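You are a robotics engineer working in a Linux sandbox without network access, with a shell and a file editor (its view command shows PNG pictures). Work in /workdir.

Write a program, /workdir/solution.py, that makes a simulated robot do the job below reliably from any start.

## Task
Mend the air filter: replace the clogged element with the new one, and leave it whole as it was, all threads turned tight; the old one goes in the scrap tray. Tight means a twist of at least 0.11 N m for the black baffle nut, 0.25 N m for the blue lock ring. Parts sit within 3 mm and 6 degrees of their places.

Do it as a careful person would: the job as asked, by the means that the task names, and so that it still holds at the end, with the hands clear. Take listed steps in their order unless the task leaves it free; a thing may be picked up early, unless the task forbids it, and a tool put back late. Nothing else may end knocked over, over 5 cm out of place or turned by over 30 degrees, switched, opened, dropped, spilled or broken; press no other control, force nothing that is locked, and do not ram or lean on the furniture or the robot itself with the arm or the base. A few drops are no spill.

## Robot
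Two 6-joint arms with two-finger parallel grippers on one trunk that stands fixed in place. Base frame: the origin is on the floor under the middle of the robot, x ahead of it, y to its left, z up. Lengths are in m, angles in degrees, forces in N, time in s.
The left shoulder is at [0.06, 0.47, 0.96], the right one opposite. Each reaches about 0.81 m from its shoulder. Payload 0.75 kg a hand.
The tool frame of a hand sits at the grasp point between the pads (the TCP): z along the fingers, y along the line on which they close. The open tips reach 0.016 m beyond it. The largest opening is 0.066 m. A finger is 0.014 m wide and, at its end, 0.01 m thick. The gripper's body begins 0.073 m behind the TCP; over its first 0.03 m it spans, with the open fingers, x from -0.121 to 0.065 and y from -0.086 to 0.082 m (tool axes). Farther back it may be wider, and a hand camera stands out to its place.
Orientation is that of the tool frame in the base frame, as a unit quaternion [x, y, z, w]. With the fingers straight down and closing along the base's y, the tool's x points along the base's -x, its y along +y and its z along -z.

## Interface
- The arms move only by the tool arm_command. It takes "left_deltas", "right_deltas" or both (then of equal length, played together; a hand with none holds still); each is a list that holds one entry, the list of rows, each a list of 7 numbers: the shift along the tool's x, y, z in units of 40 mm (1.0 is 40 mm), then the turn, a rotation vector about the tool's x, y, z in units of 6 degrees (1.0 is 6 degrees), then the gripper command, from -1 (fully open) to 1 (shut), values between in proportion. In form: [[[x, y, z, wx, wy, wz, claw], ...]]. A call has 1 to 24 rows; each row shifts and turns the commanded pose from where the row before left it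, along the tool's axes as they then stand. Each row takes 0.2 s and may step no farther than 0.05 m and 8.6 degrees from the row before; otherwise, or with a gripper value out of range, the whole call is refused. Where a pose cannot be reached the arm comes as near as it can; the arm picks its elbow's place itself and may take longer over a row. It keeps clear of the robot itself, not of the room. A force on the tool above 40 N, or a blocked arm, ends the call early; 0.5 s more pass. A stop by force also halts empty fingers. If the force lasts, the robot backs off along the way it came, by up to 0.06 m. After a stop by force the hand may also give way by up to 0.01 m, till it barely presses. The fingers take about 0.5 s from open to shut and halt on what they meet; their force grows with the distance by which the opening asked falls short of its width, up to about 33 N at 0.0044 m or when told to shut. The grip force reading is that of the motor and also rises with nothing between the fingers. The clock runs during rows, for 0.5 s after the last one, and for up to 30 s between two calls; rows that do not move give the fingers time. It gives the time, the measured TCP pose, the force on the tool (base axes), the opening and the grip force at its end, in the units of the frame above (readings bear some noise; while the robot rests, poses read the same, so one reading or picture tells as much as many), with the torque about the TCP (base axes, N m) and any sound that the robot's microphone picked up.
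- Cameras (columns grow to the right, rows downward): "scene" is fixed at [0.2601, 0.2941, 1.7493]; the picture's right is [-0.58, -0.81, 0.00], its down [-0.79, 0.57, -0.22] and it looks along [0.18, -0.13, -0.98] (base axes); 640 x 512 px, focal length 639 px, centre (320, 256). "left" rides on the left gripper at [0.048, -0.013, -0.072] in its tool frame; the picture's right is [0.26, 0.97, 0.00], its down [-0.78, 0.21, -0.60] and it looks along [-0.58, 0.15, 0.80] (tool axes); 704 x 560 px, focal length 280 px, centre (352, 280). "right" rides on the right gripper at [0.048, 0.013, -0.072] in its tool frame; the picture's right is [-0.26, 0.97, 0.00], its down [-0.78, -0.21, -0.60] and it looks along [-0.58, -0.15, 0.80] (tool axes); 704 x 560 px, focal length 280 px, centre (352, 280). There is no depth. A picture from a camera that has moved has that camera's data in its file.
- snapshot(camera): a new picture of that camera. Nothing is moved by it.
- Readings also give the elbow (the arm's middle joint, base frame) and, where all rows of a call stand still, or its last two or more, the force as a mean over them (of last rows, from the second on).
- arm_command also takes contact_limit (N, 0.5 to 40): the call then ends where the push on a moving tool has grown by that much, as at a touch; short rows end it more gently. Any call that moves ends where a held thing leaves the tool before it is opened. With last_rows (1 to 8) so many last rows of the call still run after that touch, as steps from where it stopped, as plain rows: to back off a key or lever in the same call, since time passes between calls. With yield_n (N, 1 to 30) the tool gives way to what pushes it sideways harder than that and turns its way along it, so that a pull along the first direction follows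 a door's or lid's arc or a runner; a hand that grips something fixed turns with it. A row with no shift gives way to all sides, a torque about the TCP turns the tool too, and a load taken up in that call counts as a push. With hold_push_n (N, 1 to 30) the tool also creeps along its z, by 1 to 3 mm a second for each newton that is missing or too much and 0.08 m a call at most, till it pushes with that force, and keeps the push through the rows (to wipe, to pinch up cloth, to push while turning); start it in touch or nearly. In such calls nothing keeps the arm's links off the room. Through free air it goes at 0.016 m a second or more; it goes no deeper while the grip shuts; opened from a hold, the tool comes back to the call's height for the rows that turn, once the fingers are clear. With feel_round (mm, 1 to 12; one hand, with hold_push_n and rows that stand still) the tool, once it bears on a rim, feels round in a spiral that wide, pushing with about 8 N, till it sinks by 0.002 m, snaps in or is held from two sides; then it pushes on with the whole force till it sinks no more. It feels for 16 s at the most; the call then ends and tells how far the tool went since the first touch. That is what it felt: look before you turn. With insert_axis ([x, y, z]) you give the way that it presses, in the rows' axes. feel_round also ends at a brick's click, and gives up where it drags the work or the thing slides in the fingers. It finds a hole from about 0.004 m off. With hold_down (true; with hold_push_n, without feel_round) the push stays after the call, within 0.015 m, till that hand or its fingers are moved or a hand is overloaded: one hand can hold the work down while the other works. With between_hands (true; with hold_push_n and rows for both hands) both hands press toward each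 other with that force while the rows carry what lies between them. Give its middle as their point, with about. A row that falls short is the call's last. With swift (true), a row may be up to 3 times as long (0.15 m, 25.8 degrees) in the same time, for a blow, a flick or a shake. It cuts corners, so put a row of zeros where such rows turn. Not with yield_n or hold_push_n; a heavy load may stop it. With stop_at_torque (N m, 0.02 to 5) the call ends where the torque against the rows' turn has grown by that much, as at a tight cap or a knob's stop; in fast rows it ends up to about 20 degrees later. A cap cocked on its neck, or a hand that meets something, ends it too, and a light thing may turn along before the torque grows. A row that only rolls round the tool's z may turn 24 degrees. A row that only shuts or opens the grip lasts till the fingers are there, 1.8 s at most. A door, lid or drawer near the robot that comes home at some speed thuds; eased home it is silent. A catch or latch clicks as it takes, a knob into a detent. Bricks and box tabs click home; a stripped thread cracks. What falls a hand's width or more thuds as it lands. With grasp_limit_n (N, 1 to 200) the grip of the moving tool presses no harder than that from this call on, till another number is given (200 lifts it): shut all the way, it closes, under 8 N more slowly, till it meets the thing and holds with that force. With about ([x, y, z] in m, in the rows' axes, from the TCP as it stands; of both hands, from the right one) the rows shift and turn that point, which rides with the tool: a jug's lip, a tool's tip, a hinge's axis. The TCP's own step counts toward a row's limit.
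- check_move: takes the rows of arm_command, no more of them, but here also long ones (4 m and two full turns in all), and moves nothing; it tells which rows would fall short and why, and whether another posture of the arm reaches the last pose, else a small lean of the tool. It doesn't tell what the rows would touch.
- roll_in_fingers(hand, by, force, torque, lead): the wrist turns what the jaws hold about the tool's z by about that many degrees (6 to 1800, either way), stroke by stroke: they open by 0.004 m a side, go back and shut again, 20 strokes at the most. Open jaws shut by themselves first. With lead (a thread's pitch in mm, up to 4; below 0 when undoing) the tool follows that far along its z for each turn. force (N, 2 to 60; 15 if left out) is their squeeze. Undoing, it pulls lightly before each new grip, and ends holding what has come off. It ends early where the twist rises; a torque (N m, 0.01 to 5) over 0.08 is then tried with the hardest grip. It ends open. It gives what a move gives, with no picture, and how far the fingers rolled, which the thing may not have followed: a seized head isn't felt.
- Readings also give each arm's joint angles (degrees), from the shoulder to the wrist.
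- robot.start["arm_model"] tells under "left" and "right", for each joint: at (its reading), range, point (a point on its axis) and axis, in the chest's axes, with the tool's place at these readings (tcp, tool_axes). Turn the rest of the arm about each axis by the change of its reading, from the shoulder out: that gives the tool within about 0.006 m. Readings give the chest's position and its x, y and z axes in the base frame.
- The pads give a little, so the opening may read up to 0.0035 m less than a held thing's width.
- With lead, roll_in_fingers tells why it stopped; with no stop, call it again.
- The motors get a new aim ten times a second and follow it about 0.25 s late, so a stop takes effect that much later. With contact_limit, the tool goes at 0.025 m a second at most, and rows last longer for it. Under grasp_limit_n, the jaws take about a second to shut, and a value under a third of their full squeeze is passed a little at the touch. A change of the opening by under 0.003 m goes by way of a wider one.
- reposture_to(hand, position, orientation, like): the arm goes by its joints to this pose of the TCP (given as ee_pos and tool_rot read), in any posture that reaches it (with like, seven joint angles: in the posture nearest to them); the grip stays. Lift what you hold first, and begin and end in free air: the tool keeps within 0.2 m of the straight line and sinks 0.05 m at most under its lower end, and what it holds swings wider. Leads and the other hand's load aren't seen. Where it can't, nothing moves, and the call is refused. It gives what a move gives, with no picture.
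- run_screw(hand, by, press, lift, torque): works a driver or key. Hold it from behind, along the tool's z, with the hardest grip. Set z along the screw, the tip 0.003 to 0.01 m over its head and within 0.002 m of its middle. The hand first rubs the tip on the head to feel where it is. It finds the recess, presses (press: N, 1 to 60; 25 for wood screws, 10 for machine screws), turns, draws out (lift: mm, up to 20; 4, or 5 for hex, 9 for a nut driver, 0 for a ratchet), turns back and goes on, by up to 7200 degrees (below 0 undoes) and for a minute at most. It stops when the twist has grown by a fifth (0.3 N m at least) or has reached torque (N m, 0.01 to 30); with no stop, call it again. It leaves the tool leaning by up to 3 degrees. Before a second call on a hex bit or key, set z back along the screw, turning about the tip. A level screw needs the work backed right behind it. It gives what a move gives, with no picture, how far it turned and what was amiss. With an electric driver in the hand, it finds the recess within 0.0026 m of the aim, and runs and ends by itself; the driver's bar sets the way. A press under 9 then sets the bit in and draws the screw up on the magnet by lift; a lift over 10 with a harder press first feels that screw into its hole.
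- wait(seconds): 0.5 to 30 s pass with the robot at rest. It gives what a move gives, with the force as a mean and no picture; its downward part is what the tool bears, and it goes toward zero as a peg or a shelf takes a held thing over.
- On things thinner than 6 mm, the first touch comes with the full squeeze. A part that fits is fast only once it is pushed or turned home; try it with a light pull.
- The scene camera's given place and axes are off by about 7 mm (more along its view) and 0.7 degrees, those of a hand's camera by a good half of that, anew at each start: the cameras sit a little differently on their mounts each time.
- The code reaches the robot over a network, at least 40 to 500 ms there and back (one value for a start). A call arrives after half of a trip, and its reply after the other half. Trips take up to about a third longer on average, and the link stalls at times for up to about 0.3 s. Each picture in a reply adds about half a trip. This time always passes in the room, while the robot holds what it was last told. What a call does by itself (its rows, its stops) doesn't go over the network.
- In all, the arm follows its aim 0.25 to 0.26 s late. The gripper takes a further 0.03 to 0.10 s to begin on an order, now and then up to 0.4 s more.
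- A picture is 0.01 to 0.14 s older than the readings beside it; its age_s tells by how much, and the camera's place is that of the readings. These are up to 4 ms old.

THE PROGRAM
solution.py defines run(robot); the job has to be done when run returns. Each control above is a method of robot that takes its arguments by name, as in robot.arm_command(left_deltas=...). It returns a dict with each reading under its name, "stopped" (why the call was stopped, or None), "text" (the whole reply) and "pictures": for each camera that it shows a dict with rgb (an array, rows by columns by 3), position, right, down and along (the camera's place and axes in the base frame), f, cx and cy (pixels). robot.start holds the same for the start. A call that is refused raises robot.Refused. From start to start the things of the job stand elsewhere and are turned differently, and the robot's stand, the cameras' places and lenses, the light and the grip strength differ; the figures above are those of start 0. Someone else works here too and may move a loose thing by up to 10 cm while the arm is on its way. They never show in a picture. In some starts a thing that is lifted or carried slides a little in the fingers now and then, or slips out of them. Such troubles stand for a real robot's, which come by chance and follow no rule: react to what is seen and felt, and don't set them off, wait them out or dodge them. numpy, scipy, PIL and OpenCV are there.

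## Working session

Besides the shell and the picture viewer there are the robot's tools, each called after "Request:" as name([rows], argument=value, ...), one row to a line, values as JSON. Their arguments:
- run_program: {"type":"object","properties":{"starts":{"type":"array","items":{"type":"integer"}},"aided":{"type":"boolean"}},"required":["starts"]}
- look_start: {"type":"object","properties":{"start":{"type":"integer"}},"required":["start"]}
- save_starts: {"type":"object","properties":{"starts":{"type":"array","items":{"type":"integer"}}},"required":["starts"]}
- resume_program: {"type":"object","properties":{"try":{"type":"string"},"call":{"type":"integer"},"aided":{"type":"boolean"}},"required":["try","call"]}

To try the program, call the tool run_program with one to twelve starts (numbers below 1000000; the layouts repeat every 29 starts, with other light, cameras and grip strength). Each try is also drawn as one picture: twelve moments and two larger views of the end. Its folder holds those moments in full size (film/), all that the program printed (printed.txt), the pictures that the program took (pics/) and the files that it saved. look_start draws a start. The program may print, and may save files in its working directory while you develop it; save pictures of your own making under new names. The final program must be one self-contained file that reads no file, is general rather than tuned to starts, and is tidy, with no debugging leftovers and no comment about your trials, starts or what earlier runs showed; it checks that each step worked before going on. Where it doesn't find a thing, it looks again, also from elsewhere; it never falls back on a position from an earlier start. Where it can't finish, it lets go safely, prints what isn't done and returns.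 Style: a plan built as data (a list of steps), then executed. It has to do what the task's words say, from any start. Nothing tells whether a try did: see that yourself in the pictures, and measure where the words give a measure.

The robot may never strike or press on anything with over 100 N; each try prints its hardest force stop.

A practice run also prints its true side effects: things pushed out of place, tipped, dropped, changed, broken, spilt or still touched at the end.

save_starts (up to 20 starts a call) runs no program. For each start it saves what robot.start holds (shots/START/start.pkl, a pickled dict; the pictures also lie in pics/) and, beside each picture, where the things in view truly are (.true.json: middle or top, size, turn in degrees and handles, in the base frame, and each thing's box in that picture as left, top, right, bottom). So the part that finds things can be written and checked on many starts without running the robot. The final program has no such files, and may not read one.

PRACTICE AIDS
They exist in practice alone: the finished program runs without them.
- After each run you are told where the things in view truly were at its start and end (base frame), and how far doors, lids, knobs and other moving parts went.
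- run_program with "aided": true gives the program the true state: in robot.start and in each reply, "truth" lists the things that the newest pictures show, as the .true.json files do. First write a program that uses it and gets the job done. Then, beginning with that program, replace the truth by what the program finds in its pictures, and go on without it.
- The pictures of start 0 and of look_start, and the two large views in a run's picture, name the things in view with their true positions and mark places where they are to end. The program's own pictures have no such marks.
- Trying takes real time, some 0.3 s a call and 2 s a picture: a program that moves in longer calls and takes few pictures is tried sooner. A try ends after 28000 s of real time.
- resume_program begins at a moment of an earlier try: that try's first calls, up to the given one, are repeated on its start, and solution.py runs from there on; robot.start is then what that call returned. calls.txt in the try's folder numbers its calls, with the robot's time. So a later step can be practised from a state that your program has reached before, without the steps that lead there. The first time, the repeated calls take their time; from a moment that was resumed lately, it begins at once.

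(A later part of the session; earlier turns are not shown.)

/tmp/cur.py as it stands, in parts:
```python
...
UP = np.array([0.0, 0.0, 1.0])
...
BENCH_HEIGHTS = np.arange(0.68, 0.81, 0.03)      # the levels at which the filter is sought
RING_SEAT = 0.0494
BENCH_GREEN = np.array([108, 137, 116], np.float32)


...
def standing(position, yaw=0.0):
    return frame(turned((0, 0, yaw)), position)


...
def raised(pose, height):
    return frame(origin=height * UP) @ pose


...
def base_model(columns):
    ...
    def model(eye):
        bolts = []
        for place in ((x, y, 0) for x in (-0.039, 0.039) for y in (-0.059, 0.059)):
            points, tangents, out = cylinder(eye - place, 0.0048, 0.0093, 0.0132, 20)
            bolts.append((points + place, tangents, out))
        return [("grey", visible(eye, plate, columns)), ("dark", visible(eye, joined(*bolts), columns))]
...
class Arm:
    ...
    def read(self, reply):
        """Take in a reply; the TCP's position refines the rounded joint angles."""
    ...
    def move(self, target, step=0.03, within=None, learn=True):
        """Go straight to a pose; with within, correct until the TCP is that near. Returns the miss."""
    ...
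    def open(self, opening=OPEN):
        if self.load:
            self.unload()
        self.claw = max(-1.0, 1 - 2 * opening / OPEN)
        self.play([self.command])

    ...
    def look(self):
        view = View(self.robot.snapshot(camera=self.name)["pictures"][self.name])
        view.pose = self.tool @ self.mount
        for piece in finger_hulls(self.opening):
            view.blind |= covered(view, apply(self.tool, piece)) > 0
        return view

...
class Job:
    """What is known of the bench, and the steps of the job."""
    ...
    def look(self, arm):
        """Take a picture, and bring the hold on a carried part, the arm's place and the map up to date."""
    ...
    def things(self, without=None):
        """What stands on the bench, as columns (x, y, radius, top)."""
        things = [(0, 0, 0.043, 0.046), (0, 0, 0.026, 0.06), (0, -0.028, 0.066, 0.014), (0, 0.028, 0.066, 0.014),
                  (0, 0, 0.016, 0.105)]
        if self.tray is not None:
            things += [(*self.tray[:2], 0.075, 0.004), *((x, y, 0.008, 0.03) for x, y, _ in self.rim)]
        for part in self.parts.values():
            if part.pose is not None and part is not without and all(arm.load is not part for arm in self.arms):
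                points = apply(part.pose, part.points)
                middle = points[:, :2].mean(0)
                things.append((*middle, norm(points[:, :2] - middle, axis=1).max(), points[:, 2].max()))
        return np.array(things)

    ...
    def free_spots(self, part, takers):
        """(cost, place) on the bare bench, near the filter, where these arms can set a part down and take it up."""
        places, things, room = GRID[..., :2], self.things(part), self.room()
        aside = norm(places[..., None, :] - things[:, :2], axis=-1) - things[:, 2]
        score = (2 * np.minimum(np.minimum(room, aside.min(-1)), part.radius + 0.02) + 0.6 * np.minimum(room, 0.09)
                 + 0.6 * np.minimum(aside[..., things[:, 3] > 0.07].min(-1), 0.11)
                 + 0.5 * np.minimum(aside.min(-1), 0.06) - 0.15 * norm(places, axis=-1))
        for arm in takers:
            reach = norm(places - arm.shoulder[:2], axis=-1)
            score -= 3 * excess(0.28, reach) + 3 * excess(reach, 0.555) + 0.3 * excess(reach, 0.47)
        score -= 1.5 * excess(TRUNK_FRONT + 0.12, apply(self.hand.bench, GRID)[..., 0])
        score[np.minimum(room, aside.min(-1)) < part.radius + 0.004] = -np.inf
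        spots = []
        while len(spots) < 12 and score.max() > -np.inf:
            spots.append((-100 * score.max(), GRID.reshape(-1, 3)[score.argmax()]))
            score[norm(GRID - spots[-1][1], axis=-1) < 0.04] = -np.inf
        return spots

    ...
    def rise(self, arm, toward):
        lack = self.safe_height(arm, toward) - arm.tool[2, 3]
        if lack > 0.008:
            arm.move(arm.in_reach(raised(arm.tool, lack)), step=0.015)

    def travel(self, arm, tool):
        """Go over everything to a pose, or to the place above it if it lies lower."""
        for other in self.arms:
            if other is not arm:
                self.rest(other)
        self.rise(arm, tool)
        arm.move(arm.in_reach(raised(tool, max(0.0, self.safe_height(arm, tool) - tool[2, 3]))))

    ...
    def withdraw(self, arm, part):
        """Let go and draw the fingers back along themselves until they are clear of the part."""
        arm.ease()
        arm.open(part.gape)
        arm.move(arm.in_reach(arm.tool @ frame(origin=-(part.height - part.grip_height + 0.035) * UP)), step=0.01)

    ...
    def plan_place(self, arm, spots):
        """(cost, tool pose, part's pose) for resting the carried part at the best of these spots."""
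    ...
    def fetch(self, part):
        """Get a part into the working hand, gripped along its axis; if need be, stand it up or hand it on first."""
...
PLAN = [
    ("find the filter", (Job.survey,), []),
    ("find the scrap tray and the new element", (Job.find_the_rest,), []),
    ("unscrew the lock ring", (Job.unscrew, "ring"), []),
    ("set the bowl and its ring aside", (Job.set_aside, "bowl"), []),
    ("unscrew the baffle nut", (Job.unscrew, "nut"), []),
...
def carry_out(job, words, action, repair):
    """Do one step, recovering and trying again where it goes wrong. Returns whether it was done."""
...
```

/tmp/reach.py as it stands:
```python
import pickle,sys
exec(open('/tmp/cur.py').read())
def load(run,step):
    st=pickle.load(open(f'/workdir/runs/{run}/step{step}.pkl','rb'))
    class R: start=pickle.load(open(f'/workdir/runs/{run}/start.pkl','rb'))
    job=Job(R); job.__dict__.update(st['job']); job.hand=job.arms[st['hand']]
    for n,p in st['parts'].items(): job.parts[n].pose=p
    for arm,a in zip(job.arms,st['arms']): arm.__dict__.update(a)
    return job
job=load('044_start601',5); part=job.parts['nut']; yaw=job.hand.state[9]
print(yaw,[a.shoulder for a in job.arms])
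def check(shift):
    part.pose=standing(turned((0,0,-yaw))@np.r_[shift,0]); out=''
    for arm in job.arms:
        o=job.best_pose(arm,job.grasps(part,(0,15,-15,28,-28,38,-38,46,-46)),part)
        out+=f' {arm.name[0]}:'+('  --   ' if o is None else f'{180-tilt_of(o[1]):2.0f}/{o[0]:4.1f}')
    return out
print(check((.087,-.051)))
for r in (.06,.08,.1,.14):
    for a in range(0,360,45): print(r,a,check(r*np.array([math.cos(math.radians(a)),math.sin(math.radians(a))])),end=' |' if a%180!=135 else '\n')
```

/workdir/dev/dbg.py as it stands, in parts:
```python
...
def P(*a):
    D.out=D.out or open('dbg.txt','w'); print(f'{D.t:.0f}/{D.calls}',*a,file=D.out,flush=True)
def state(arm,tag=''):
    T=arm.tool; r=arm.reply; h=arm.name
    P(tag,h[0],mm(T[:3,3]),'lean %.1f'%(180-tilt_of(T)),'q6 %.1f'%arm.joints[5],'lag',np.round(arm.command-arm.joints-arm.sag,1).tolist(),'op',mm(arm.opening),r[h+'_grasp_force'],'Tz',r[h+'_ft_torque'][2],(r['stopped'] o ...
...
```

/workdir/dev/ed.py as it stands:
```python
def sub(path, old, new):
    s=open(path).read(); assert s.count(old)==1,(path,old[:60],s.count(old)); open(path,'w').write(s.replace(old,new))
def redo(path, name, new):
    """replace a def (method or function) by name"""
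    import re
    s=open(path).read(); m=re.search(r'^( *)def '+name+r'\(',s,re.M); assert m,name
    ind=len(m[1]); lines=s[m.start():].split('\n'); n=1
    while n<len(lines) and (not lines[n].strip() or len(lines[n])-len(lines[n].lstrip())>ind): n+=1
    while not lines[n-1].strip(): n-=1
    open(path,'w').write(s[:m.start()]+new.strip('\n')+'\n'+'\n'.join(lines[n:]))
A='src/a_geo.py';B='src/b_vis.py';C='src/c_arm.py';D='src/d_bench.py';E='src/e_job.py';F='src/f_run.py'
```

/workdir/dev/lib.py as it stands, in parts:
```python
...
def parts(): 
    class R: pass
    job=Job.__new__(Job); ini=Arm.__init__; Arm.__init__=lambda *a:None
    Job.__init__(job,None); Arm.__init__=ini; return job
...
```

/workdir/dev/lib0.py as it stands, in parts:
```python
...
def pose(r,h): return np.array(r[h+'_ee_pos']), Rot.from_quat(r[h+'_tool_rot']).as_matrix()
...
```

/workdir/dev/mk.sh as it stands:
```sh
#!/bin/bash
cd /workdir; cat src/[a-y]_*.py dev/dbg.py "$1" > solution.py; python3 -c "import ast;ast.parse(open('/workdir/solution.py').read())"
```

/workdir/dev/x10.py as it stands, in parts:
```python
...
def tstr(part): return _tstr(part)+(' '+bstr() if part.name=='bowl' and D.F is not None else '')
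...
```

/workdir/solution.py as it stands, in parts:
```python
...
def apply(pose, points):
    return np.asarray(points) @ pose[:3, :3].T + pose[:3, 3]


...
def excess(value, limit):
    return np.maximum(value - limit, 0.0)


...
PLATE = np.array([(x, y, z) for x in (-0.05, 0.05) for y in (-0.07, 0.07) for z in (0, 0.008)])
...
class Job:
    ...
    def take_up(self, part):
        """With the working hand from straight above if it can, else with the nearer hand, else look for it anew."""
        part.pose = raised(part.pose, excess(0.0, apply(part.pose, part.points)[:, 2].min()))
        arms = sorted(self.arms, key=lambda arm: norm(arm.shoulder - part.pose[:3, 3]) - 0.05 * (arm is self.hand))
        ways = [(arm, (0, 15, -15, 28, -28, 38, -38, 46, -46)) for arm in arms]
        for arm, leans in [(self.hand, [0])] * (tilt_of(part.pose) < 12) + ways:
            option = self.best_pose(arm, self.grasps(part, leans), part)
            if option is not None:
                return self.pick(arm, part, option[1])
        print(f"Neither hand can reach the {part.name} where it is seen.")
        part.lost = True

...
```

```bash
cd /workdir; python3 - <<'E'
exec(open('dev/ed.py').read())
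sub(E,'''        things = [(0, 0, 0.043, 0.046), (0, 0, 0.026, 0.06), (0, -0.028, 0.066, 0.014), (0, 0.028, 0.066, 0.014),
                  (0, 0, 0.016, 0.105)]
''','''        things = [(0, 0, 0.043, 0.046), (0, 0, 0.026, 0.06), (0, 0, 0.016, 0.105)]
        things += [(x, y, 0.0155, 0.008) for x in np.linspace(-0.039, 0.039, 5) for y in np.linspace(-0.059, 0.059, 7)]
        things += [(x, y, 0.005, 0.014) for x, y, _ in BOLTS]
''')
sub(E,'0.5 * np.minimum(aside.min(-1), 0.06)','0.5 * np.minimum(aside.min(-1), 0.075)')
sub(B,'for place in ((x, y, 0) for x in (-0.039, 0.039) for y in (-0.059, 0.059)):','for place in BOLTS:')
sub(A,'RING_SEAT = 0.0494\n','RING_SEAT = 0.0494\nBOLTS = [(x, y, 0) for x in (-0.039, 0.039) for y in (-0.059, 0.059)]        # at the corners of the filter\'s plate\n')
E
cat src/[a-y]_*.py > /tmp/cur.py; awk 'length>120' /tmp/cur.py; python3 /tmp/reach.py; python3 - <<'E'
import cv2,glob
im=cv2.imread(sorted(glob.glob('/workdir/runs/040_start601/pics/*left.png'))[3]); cv2.imwrite('/tmp/a.png',im)
E
```

```text
-0.3565802633464431 [array([-0.41112793,  0.38625802,  0.21779829]), array([-0.38137507, -0.56519009,  0.22563707])]
 l:  --    r:46/12.0
0.06 0  l:  --    r:  --    |0.06 45  l:  --    r:  --    |0.06 90  l:  --    r:  --    |0.06 135  l:  --    r:  --   
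0.06 180  l:28/10.3 r:  --    |0.06 225  l:  --    r:  --    |0.06 270  l:  --    r:  --    |0.06 315  l:  --    r:  --   
0.08 0  l:  --    r:  --    |0.08 45  l:  --    r:  --    |0.08 90  l:28/10.6 r:  --    |0.08 135  l:  --    r:  --   
0.08 180  l:28/ 5.2 r:38/ 9.4 |0.08 225  l:28/10.2 r:28/10.1 |0.08 270  l:  --    r:28/ 9.6 |0.08 315  l:  --    r:  --   
0.1 0  l:46/11.6 r:  --    |0.1 45  l: 0/ 5.2 r:  --    |0.1 90  l: 0/ 6.8 r:  --    |0.1 135  l:  --    r:  --   
0.1 180  l: 0/ 3.5 r:15/ 4.6 |0.1 225  l: 0/ 3.5 r: 0/ 3.6 |0.1 270  l:  --    r:15/ 2.5 |0.1 315  l:  --    r:  --   
0.14 0  l:28/ 9.3 r:  --    |0.14 45  l: 0/ 2.4 r:  --    |0.14 90  l: 0/ 6.4 r:  --    |0.14 135  l:  --    r:  --   
0.14 180  l: 0/ 2.6 r:15/ 3.9 |0.14 225  l: 0/ 0.4 r: 0/ 0.4 |0.14 270  l:28/ 6.8 r: 0/ 0.2 |0.14 315  l:  --    r:28/ 4.6
```

```bash
cd /workdir; (python3 /tmp/mc.py /tmp/cur.py 12 > /tmp/mc.out 2>&1 &); cat > dev/x12.py <<'E'

# the nut is left on or beside the plate without the program knowing where
def exp(job):
    part,arm=job.parts['nut'],job.hand
    rng=np.random.default_rng(int(abs(arm.state[9])*1000))
    spots=[(0,.056,.008),(0,-.056,.008),(0,.09,0),(0,-.09,0),(-.068,0,0),(.068,0,0),(-.068,.04,0),(-.068,-.04,0),(.02,.054,.008)]
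    done=0
    for k in rng.permutation(len(spots)):
        if not carry_out(job,'fetch',(lambda job:job.fetch(part),),[]): P('FETCH FAILED'); return
        P('FETCHED',tstr(part))
        if done==5: return
        try: option=job.plan_place(arm,[(0,np.array(spots[k])+.004*UP)])
        except Trouble: P('SKIP',spots[k]); continue
        job.travel(arm,option[1]); job.look(arm); arm.move(raised(option[1],.02),step=.015); arm.move(option[1],step=.005,within=.001); job.withdraw(arm,part)
        job.robot.snapshot(camera=arm.name); P('PLACED',spots[k],tstr(part)); done+=1
        job.rise(arm,arm.tool); part.pose=standing(part.rest*UP); part.lost=True
        carry_out(job,'recover',(Job.recover,),[])
Job.exp=exp
PLAN[5:]=[('exp',(exp,),[])]
ATTEMPTS=2
E
dev/mk.sh dev/x12.py
```

```text
(no output)
```

Request:
run_program(starts=[602,604,606,608], aided=true)

```text
start 602: the program ran to its end; ended at 439 s after 240 calls; force stops 0; side effects: none; picture: runs/046_start602/film.png
truly, at the start (base frame, m): yellow swirl ring middle [0.315, 0.08, 0.796], turned -90.0 degrees; new element middle [0.352, -0.095, 0.755], turned -116.0 degrees; clear filter bowl middle [0.315, 0.08, 0.831], turned -90.0 degrees; black baffle nut middle [0.315, 0.08, 0.836], turned -90.0 degrees; blue lock ring middle [0.315, 0.08, 0.797], turned -90.0 degrees; clogged element middle [0.315, 0.08, 0.814], turned -90.0 degrees; filter scrap top [0.424, 0.245, 0.744], turned -90.0 degrees; scrap tray middle [0.424, 0.245, 0.754], turned -90.0 degrees; leaflet middle [0.619, 0.197, 0.873], turned -93.0 degrees
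truly, at the end (base frame, m): yellow swirl ring middle [0.315, 0.08, 0.796], turned -90.0 degrees; new element middle [0.352, -0.095, 0.755], turned -116.0 degrees; clear filter bowl middle [0.288, 0.215, 0.779], turned -74.0 degrees; black baffle nut middle [0.335, 0.136, 0.755], turned 42.0 degrees; blue lock ring middle [0.288, 0.215, 0.748], turned -18.0 degrees; clogged element middle [0.315, 0.08, 0.814], turned -90.0 degrees; filter scrap top [0.424, 0.245, 0.744], turned -90.0 degrees; blue abrasive flap middle [0.345, -0.494, 0.766], turned 0.0 degrees; red abrasive flap middle [0.409, -0.494, 0.766], turned 0.0 degrees; green abrasive flap middle [0.281, -0.494, 0.766], turned 0.0 degrees; red abrasive flap middle [0.345, -0.54, 0.766], turned 0.0 degrees; blue abrasive flap middle [0.409, -0.54, 0.766], turned 0.0 degrees; blue abrasive flap middle [0.281, -0.54, 0.766], turned 0.0 degrees; cream flap holder middle [0.345, -0.54, 0.747], turned -90.0 degrees; green abrasive flap middle [0.345, -0.586, 0.766], turned 0.0 degrees; scrap tray middle [0.424, 0.245, 0.754], turned -90.0 degrees
Neither hand can reach the baffle nut where it is seen.
Neither hand can reach the baffle nut where it is seen.
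Neither hand can reach the baffle nut where it is seen.
Neither hand can reach the baffle nut where it is seen.
Neither hand can reach the baffle nut where it is seen.
Neither hand can reach the baffle nut where it is seen.
Trying to fetch: the baffle nut could not be taken up.
Neither hand can reach the baffle nut where it is seen.
Neither hand can reach the baffle nut where it is seen.
Neither hand can reach the baffle nut where it is seen.
Neither hand can reach the baffle nut where it is seen.
Neither hand can reach the baffle nut where it is seen.
Neither hand can reach the baffle nut where it is seen.
Trying to fetch: the baffle nut could not be taken up.
The filter is mended and the clogged element is in the scrap tray.

start 604: the program ran to its end; ended at 574 s after 338 calls; force stops 0; side effects: filter baffle is still touched; picture: runs/046_start604/film.png
truly, at the start (base frame, m): yellow swirl ring middle [0.415, 0.08, 0.796], turned -90.0 degrees; new element middle [0.527, -0.077, 0.755], turned -152.0 degrees; clear filter bowl middle [0.415, 0.08, 0.831], turned -90.0 degrees; black baffle nut middle [0.415, 0.08, 0.836], turned -90.0 degrees; blue lock ring middle [0.415, 0.08, 0.797], turned -90.0 degrees; clogged element middle [0.415, 0.08, 0.814], turned -90.0 degrees; filter scrap top [0.347, 0.3, 0.744], turned -94.0 degrees; scrap tray middle [0.347, 0.3, 0.754], turned -94.0 degrees
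truly, at the end (base frame, m): yellow swirl ring middle [0.415, 0.08, 0.796], turned -90.0 degrees; new element middle [0.527, -0.077, 0.755], turned -152.0 degrees; clear filter bowl middle [0.475, 0.224, 0.779], turned -75.0 degrees; black baffle nut middle [0.434, 0.131, 0.786], turned -173.0 degrees; blue lock ring middle [0.475, 0.224, 0.748], turned -7.0 degrees; clogged element middle [0.415, 0.08, 0.814], turned -90.0 degrees; filter scrap top [0.347, 0.3, 0.744], turned -94.0 degrees; scrap tray middle [0.347, 0.3, 0.754], turned -94.0 degrees; green abrasive flap middle [0.381, -0.494, 0.766], turned 0.0 degrees; blue abrasive flap middle [0.445, -0.494, 0.766], turned 0.0 degrees; blue abrasive flap middle [0.381, -0.54, 0.766], turned 0.0 degrees; red abrasive flap middle [0.445, -0.54, 0.766], turned 0.0 degrees; red abrasive flap middle [0.509, -0.494, 0.766], turned 0.0 degrees; red abrasive flap middle [0.381, -0.586, 0.766], turned 0.0 degrees; cream flap holder middle [0.445, -0.54, 0.747], turned -90.0 degrees; green abrasive flap middle [0.445, -0.586, 0.766], turned 0.0 degrees
The filter is mended and the clogged element is in the scrap tray.

start 606: the program ran to its end; ended at 533 s after 299 calls; force stops 0; side effects: filter baffle is still touched; picture: runs/046_start606/film.png
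truly, at the start (base frame, m): yellow swirl ring middle [0.365, 0.13, 0.796], turned -90.0 degrees; new element middle [0.485, 0.077, 0.755], turned 78.0 degrees; clear filter bowl middle [0.365, 0.13, 0.831], turned -90.0 degrees; black baffle nut middle [0.365, 0.13, 0.836], turned -90.0 degrees; blue lock ring middle [0.365, 0.13, 0.797], turned -90.0 degrees; clogged element middle [0.365, 0.13, 0.814], turned -90.0 degrees; filter scrap top [0.434, 0.325, 0.744], turned -76.0 degrees; scrap tray middle [0.434, 0.325, 0.754], turned -76.0 degrees; leaflet middle [0.674, 0.022, 0.873], turned -101.0 degrees
truly, at the end (base frame, m): yellow swirl ring middle [0.365, 0.13, 0.796], turned -90.0 degrees; new element middle [0.485, 0.077, 0.755], turned 78.0 degrees; clear filter bowl middle [0.301, 0.266, 0.779], turned -90.0 degrees; black baffle nut middle [0.364, 0.039, 0.775], turned 106.0 degrees; blue lock ring middle [0.301, 0.265, 0.748], turned -16.0 degrees; clogged element middle [0.365, 0.13, 0.814], turned -90.0 degrees; filter scrap top [0.434, 0.325, 0.744], turned -76.0 degrees; green abrasive flap middle [0.331, -0.444, 0.766], turned 0.0 degrees; blue abrasive flap middle [0.395, -0.444, 0.766], turned 0.0 degrees; blue abrasive flap middle [0.331, -0.49, 0.766], turned 0.0 degrees; red abrasive flap middle [0.395, -0.49, 0.766], turned 0.0 degrees; red abrasive flap middle [0.459, -0.444, 0.766], turned 0.0 degrees; red abrasive flap middle [0.331, -0.536, 0.766], turned 0.0 degrees; green abrasive flap middle [0.395, -0.536, 0.766], turned 0.0 degrees; blue abrasive flap middle [0.459, -0.49, 0.766], turned 0.0 degrees; cream flap holder middle [0.395, -0.49, 0.747], turned -90.0 degrees
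Neither hand can reach the baffle nut where it is seen.
Neither hand can reach the baffle nut where it is seen.
The filter is mended and the clogged element is in the scrap tray.

start 608: the program ran to its end; ended at 551 s after 316 calls; force stops 0; side effects: none; picture: runs/046_start608/film.png
truly, at the start (base frame, m): yellow swirl ring middle [0.465, 0.13, 0.796], turned -90.0 degrees; new element middle [0.349, 0.058, 0.755], turned -67.0 degrees; clear filter bowl middle [0.465, 0.13, 0.831], turned -90.0 degrees; black baffle nut middle [0.465, 0.13, 0.836], turned -90.0 degrees; blue lock ring middle [0.465, 0.13, 0.797], turned -90.0 degrees; clogged element middle [0.465, 0.13, 0.814], turned -90.0 degrees; filter scrap top [0.395, 0.355, 0.744], turned -76.0 degrees; scrap tray middle [0.395, 0.355, 0.754], turned -76.0 degrees
truly, at the end (base frame, m): yellow swirl ring middle [0.465, 0.13, 0.796], turned -90.0 degrees; new element middle [0.349, 0.058, 0.755], turned -67.0 degrees; clear filter bowl middle [0.504, 0.254, 0.779], turned -75.0 degrees; black baffle nut middle [0.466, 0.186, 0.755], turned -126.0 degrees; blue lock ring middle [0.503, 0.254, 0.748], turned -7.0 degrees; clogged element middle [0.465, 0.13, 0.814], turned -90.0 degrees; filter scrap top [0.395, 0.355, 0.744], turned -76.0 degrees; scrap tray middle [0.395, 0.355, 0.754], turned -76.0 degrees; green abrasive flap middle [0.431, -0.444, 0.766], turned 0.0 degrees; blue abrasive flap middle [0.431, -0.49, 0.766], turned 0.0 degrees; blue abrasive flap middle [0.495, -0.444, 0.766], turned 0.0 degrees; red abrasive flap middle [0.431, -0.536, 0.766], turned 0.0 degrees; red abrasive flap middle [0.495, -0.49, 0.766], turned 0.0 degrees; green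 abrasive flap middle [0.495, -0.536, 0.766], turned 0.0 degrees; cream flap holder middle [0.495, -0.49, 0.747], turned -90.0 degrees; red abrasive flap middle [0.559, -0.444, 0.766], turned 0.0 degrees
The filter is mended and the clogged element is in the scrap tray.
```

```bash
cd /workdir; cat /tmp/mc.out; for s in 602 604 606 608; do echo "=== $s"; awk '/STEP 5/{f=1} f' runs/046_start$s/dbg.txt | grep "PLACED\|SKIP\|FETCH\|pick\|TROUBLE\|STOP\|False" | cut -c1-150 | head -24; done; awk '/PLACED/{f=1} f' runs/046_start602/dbg.txt | grep sight | tail -4 | cut -c1-150
```

```text
new moved 3 / 288 on plate 0 / 0
   200[180, -26]e130 200[205, -52]e155 200[174, 0]e124
nut moved 1 / 288 on plate 0 / 0
   403[122, 128]e92
nut fell 30 / 288 on plate 11 / 56
=== 602
319/167  pick baffle nut left True [0.0, 0.0, 116.7] yaw -60 lean 0
319/167 FETCHED  TRUE [1.0, 0.0] foot 112 tilt 0 yaw 89.0
336/177 PLACED (0, -0.09, 0)  TRUE [0.0, -88.0] foot 0 tilt 0 yaw 59.0
360/194  pick baffle nut left True [0.0, -87.4, 21.7] yaw -90 lean 0
360/194 FETCHED  TRUE [0.0, -89.0] foot 29 tilt 0 yaw 59.0
360/194 TROUBLE in plan_place the left hand cannot set the baffle nut down
360/194 SKIP (0, 0.09, 0)
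360/194 FETCHED  TRUE [0.0, -89.0] foot 29 tilt 0 yaw 59.0
381/206 PLACED (0.02, 0.054, 0.008)  TRUE [20.0, 56.0] foot 8 tilt 0 yaw 42.0
439/240 FETCH FAILED
=== 604
306/172  pick baffle nut left True [0.0, 0.0, 117.5] yaw -45 lean 0
306/172 FETCHED  TRUE [-1.0, 1.0] foot 110 tilt 0 yaw 111.0
306/172 TROUBLE in plan_place the left hand cannot set the baffle nut down
306/172 SKIP (-0.068, 0, 0)
306/172 FETCHED  TRUE [-1.0, 1.0] foot 110 tilt 0 yaw 111.0
324/183 PLACED (0, -0.056, 0.008)  TRUE [-1.0, -54.0] foot 8 tilt 0 yaw 66.0
357/204  pick baffle nut right True [-0.7, -55.8, 29.5] yaw 90 lean 15
415/237  pick baffle nut left True [-110.3, -105.8, 21.2] yaw -0 lean 0
415/237 FETCHED  TRUE [-111.0, -106.0] foot 28 tilt 0 yaw 96.0
415/237 TROUBLE in plan_place the left hand cannot set the baffle nut down
415/237 SKIP (-0.068, -0.04, 0)
415/237 FETCHED  TRUE [-111.0, -106.0] foot 28 tilt 0 yaw 96.0
435/248 PLACED (0, 0.09, 0)  TRUE [-1.0, 90.0] foot 0 tilt 0 yaw -174.0
478/278  pick baffle nut left True [-0.9, 88.7, 27.6] yaw 45 lean 0
478/278 FETCHED  TRUE [-4.0, 91.0] foot 17 tilt 1 yaw -172.0
478/278 TROUBLE in plan_place the left hand cannot set the baffle nut down
478/278 SKIP (-0.068, 0.04, 0)
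478/278 FETCHED  TRUE [-4.0, 91.0] foot 17 tilt 1 yaw -172.0
496/289 PLACED (0, 0.056, 0.008)  TRUE [0.0, 57.0] foot 8 tilt 0 yaw -127.0
530/309  pick baffle nut left True [-0.5, 58.9, 32.4] yaw -75 lean 15
530/309 FETCHED  TRUE [0.0, 56.0] foot 39 tilt 0 yaw -127.0
530/309 TROUBLE in plan_place the left hand cannot set the baffle nut down
530/309 SKIP (0.068, 0, 0)
530/309 FETCHED  TRUE [0.0, 56.0] foot 39 tilt 0 yaw -127.0
=== 606
313/167  pick baffle nut left True [0.0, 0.0, 117.0] yaw -45 lean 0
313/167 FETCHED  TRUE [0.0, -1.0] foot 112 tilt 0 yaw 108.0
331/178 PLACED (0, 0.056, 0.008)  TRUE [2.0, 57.0] foot 8 tilt 0 yaw 63.0
350/191   #40 sight baffle nut False [1.9, 56.3, 7.5] tilt 0.2  TRUE [2.0, 57.0] foot 8 tilt 0 yaw 63.0
358/194  pick baffle nut left False [1.9, 58.1, 26.8] yaw -90 lean 15
388/212  pick baffle nut left True [3.1, 58.9, 27.4] yaw -105 lean 15
388/212 FETCHED  TRUE [4.0, 55.0] foot 40 tilt 0 yaw 63.0
388/212 TROUBLE in plan_place the left hand cannot set the baffle nut down
388/212 SKIP (0, 0.09, 0)
388/212 FETCHED  TRUE [4.0, 55.0] foot 40 tilt 0 yaw 63.0
404/221 PLACED (0.02, 0.054, 0.008)  TRUE [20.0, 52.0] foot 8 tilt 0 yaw 48.0
434/240  pick baffle nut left True [20.5, 53.2, 28.5] yaw -105 lean 15
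481/266  pick baffle nut left True [125.3, 50.7, 21.3] yaw -60 lean 0
481/266 FETCHED  TRUE [126.0, 51.0] foot 28 tilt 0 yaw 137.0
500/277 PLACED (0, -0.09, 0)  TRUE [-1.0, -91.0] foot 0 tilt 0 yaw 106.0
532/299  pick baffle nut left True [-0.6, -90.2, 23.0] yaw -90 lean 0
532/299 FETCHED  TRUE [-1.0, -91.0] foot 28 tilt 0 yaw 106.0
532/299 TROUBLE in plan_place the left hand cannot set the baffle nut down
532/299 SKIP (0.068, 0, 0)
532/299 FETCHED  TRUE [-1.0, -91.0] foot 28 tilt 0 yaw 106.0
532/299 TROUBLE in plan_place the left hand cannot set the baffle nut down
532/299 SKIP (0, -0.056, 0.008)
532/299 FETCHED  TRUE [-1.0, -91.0] foot 28 tilt 0 yaw 106.0
532/299 TROUBLE in plan_place the left hand cannot set the baffle nut down
=== 608
310/172  pick baffle nut left True [0.0, 0.0, 117.3] yaw -45 lean 0
310/172 FETCHED  TRUE [0.0, -1.0] foot 110 tilt 0 yaw 88.0
310/172 TROUBLE in plan_place the left hand cannot set the baffle nut down
310/172 SKIP (0.068, 0, 0)
310/172 FETCHED  TRUE [0.0, -1.0] foot 110 tilt 0 yaw 88.0
330/183 PLACED (0, -0.056, 0.008)  TRUE [0.0, -56.0] foot 8 tilt 0 yaw -137.0
368/203  pick baffle nut right True [-0.3, -61.0, 30.0] yaw 90 lean 38
416/229  pick baffle nut left True [-102.8, -129.2, 21.2] yaw -45 lean 0
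416/229 FETCHED  TRUE [-102.0, -130.0] foot 27 tilt 0 yaw -86.0
416/229 TROUBLE in plan_place the left hand cannot set the baffle nut down
416/229 SKIP (-0.068, 0.04, 0)
416/229 FETCHED  TRUE [-102.0, -130.0] foot 27 tilt 0 yaw -86.0
416/229 TROUBLE in plan_place the left hand cannot set the baffle nut down
416/229 SKIP (-0.068, 0, 0)
416/229 FETCHED  TRUE [-102.0, -130.0] foot 27 tilt 0 yaw -86.0
438/241 PLACED (0, 0.09, 0)  TRUE [0.0, 91.0] foot 0 tilt 0 yaw 5.0
481/271  pick baffle nut left True [-0.4, 90.3, 27.3] yaw 45 lean 0
481/271 FETCHED  TRUE [-3.0, 93.0] foot 19 tilt 1 yaw 7.0
481/271 TROUBLE in plan_place the left hand cannot set the baffle nut down
481/271 SKIP (-0.068, -0.04, 0)
481/271 FETCHED  TRUE [-3.0, 93.0] foot 19 tilt 1 yaw 7.0
500/281 PLACED (0.02, 0.054, 0.008)  TRUE [20.0, 56.0] foot 8 tilt 0 yaw -141.0
529/301  pick baffle nut left True [21.0, 57.6, 30.5] yaw -105 lean 15
529/301 FETCHED  TRUE [21.0, 54.0] foot 38 tilt 0 yaw -142.0
428/234   #53 sight baffle nut True [21.8, 56.5, 4.5] tilt 0.4  TRUE [20.0, 56.0] foot 8 tilt 0 yaw 42.0
432/236   #54 sight baffle nut True [22.6, 56.7, 3.2] tilt 0.5  TRUE [20.0, 56.0] foot 8 tilt 0 yaw 42.0
435/238   #55 sight baffle nut True [23.2, 57.1, 2.5] tilt 0.4  TRUE [20.0, 56.0] foot 8 tilt 0 yaw 42.0
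439/240   #56 sight baffle nut True [21.8, 56.4, 4.3] tilt 0.4  TRUE [20.0, 56.0] foot 8 tilt 0 yaw 42.0
```

```bash
cd /workdir; awk '/PLACED \(0, 0.09/{f=1} f' runs/046_start604/dbg.txt | head -14 | cut -c1-170; echo; awk '/PLACED \(0, 0.09/{f=1} f' runs/046_start608/dbg.txt | head -14 | cut -c1-170;  awk '/PLACED \(0, 0.056/{f=1} f' runs/046_start606/dbg.txt | head -14 | cut -c1-170
```

```text
435/248 PLACED (0, 0.09, 0)  TRUE [-1.0, 90.0] foot 0 tilt 0 yaw -174.0
442/254   #51 sight baffle nut True [-0.9, 88.7, 6.6] tilt 0.2  TRUE [-1.0, 90.0] foot 0 tilt 0 yaw -174.0
442/254  recovered
448/257   #52 sight baffle nut True [-1.6, 88.8, 5.3] tilt 0.4  TRUE [-1.0, 90.0] foot 0 tilt 0 yaw -174.0
452/260   #53 sight baffle nut True [-1.4, 89.2, 1.9] tilt 0.6  TRUE [-1.0, 90.0] foot 0 tilt 0 yaw -174.0
463/268   #54 sight baffle nut True [-1.2, 89.3, 1.3] tilt 0.6  TRUE [-1.0, 90.0] foot 0 tilt 0 yaw -174.0
476/276    shut l [0.7, 87.7, 24.5] lean 0.6 q6 81.7 lag [0.0, 0.1, 0.1, 0.1, 0.3, -0.1] op 21.2 20.7 Tz 0.08 
478/278   #55 hold [0.1, -0.0, 23.6] 0.5 s 0.98 at [-4.3, 91.4, 18.7] tilt 1.3  TRUE [-4.0, 91.0] foot 17 tilt 1 yaw -172.0
478/278  pick baffle nut left True [-0.9, 88.7, 27.6] yaw 45 lean 0
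478/278 FETCHED  TRUE [-4.0, 91.0] foot 17 tilt 1 yaw -172.0
478/278 TROUBLE in plan_place the left hand cannot set the baffle nut down
478/278 SKIP (-0.068, 0.04, 0)
478/278 FETCHED  TRUE [-4.0, 91.0] foot 17 tilt 1 yaw -172.0
478/278   place cost 6.1 [0.0, 56.0, 12.0] tilt 0.0 yaw 90 lean 1

438/241 PLACED (0, 0.09, 0)  TRUE [0.0, 91.0] foot 0 tilt 0 yaw 5.0
445/247   #52 sight baffle nut True [-0.3, 90.3, 6.3] tilt 0.2  TRUE [0.0, 91.0] foot 0 tilt 0 yaw 5.0
445/247  recovered
449/250   #53 sight baffle nut True [-0.4, 90.2, 5.4] tilt 0.3  TRUE [0.0, 91.0] foot 0 tilt 0 yaw 5.0
453/253   #54 sight baffle nut True [-0.3, 90.6, 1.8] tilt 0.5  TRUE [0.0, 91.0] foot 0 tilt 0 yaw 5.0
465/261   #55 sight baffle nut True [-0.1, 90.8, 1.0] tilt 0.5  TRUE [0.0, 91.0] foot 0 tilt 0 yaw 5.0
479/269    shut l [1.3, 89.6, 24.4] lean 0.4 q6 75.0 lag [-0.0, 0.1, 0.1, -0.1, -0.0, 0.0] op 21.2 17.0 Tz 0.03 
481/271   #56 hold [0.0, 0.2, 24.0] -0.4 s 0.90 at [-3.3, 92.9, 20.0] tilt 1.2  TRUE [-3.0, 93.0] foot 19 tilt 1 yaw 7.0
481/271  pick baffle nut left True [-0.4, 90.3, 27.3] yaw 45 lean 0
481/271 FETCHED  TRUE [-3.0, 93.0] foot 19 tilt 1 yaw 7.0
481/271 TROUBLE in plan_place the left hand cannot set the baffle nut down
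481/271 SKIP (-0.068, -0.04, 0)
481/271 FETCHED  TRUE [-3.0, 93.0] foot 19 tilt 1 yaw 7.0
481/271   place cost 5.8 [20.0, 54.0, 12.0] tilt 0.0 yaw -105 lean 0
331/178 PLACED (0, 0.056, 0.008)  TRUE [2.0, 57.0] foot 8 tilt 0 yaw 63.0
338/184   #38 sight baffle nut True [1.9, 56.0, 6.1] tilt 0.1  TRUE [2.0, 57.0] foot 8 tilt 0 yaw 63.0
338/184  recovered
343/187   #39 sight baffle nut True [1.9, 56.3, 7.5] tilt 0.2  TRUE [2.0, 57.0] foot 8 tilt 0 yaw 63.0
350/191   #40 sight baffle nut False [1.9, 56.3, 7.5] tilt 0.2  TRUE [2.0, 57.0] foot 8 tilt 0 yaw 63.0
358/194   #41 sight baffle nut True [3.3, 57.2, 5.5] tilt 0.4  TRUE [2.0, 57.0] foot 8 tilt 0 yaw 63.0
358/194  pick baffle nut left False [1.9, 58.1, 26.8] yaw -90 lean 15
362/196   #42 sight baffle nut True [3.7, 57.6, 4.7] tilt 0.3  TRUE [2.0, 57.0] foot 8 tilt 0 yaw 63.0
366/198   #43 sight baffle nut True [2.7, 57.0, 6.7] tilt 0.3  TRUE [2.0, 57.0] foot 8 tilt 0 yaw 63.0
370/201   #44 sight baffle nut True [1.9, 56.5, 8.4] tilt 0.3  TRUE [2.0, 57.0] foot 8 tilt 0 yaw 63.0
376/205   #45 sight baffle nut True [1.8, 56.7, 8.8] tilt 0.3  TRUE [2.0, 57.0] foot 8 tilt 0 yaw 63.0
384/209   #46 sight baffle nut True [1.8, 56.4, 8.6] tilt 0.4  TRUE [2.0, 57.0] foot 8 tilt 0 yaw 63.0
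386/210    shut l [2.5, 58.7, 29.5] lean 14.8 q6 -89.9 lag [0.1, -0.0, 0.1, 0.3, 0.0, -0.4] op 22.1 17.6 Tz 0.07 
388/212   #47 hold [3.0, -0.2, 18.8] -10.0 s 0.77 at [4.0, 55.3, 42.5] tilt 5.1  TRUE [4.0, 55.0] foot 40 tilt 0 yaw 63.0
```

```bash
cd /workdir; python3 - <<'E'
exec(open('dev/ed.py').read())
sub(E,'''        part.pose = raised(part.pose, excess(0.0, apply(part.pose, part.points)[:, 2].min()))
''','''        if not part.on_filter:
            *half_sides, top = PLATE.max(0)
            ground = top if all(abs(part.pose[:2, 3]) < half_sides) else 0.0
            part.pose = raised(part.pose, ground - apply(part.pose, part.points)[:, 2].min())
''')
E
cat src/[a-y]_*.py > solution.py; awk 'length>120' solution.py; python3 -m pyflakes solution.py 2>&1 | head; diff dev/solution_037.py solution.py; cp solution.py dev/solution_047.py; rm -rf src_047; cp -r src src_047; md5sum solution.py
```

```text
python3.13: No module named pyflakes
24a25
> BOLTS = [(x, y, 0) for x in (-0.039, 0.039) for y in (-0.059, 0.059)]        # at the corners of the filter's plate
361c362
<         for place in ((x, y, 0) for x in (-0.039, 0.039) for y in (-0.059, 0.059)):
---
>         for place in BOLTS:
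998,999c999,1001
<         things = [(0, 0, 0.043, 0.046), (0, 0, 0.026, 0.06), (0, -0.028, 0.066, 0.014), (0, 0.028, 0.066, 0.014),
<                   (0, 0, 0.016, 0.105)]
---
>         things = [(0, 0, 0.043, 0.046), (0, 0, 0.026, 0.06), (0, 0, 0.016, 0.105)]
>         things += [(x, y, 0.0155, 0.008) for x in np.linspace(-0.039, 0.039, 5) for y in np.linspace(-0.059, 0.059, 7)]
>         things += [(x, y, 0.005, 0.014) for x, y, _ in BOLTS]
1044c1046
<                  + 0.5 * np.minimum(aside.min(-1), 0.06) - 0.15 * norm(places, axis=-1))
---
>                  + 0.5 * np.minimum(aside.min(-1), 0.075) - 0.15 * norm(places, axis=-1))
1198c1200,1203
<         part.pose = raised(part.pose, excess(0.0, apply(part.pose, part.points)[:, 2].min()))
---
>         if not part.on_filter:
>             *half_sides, top = PLATE.max(0)
>             ground = top if all(abs(part.pose[:2, 3]) < half_sides) else 0.0
>             part.pose = raised(part.pose, ground - apply(part.pose, part.points)[:, 2].min())
1227a1233
>             part.lost = True
6f609e071ff9766e3ba0a48e99691119  solution.py
```

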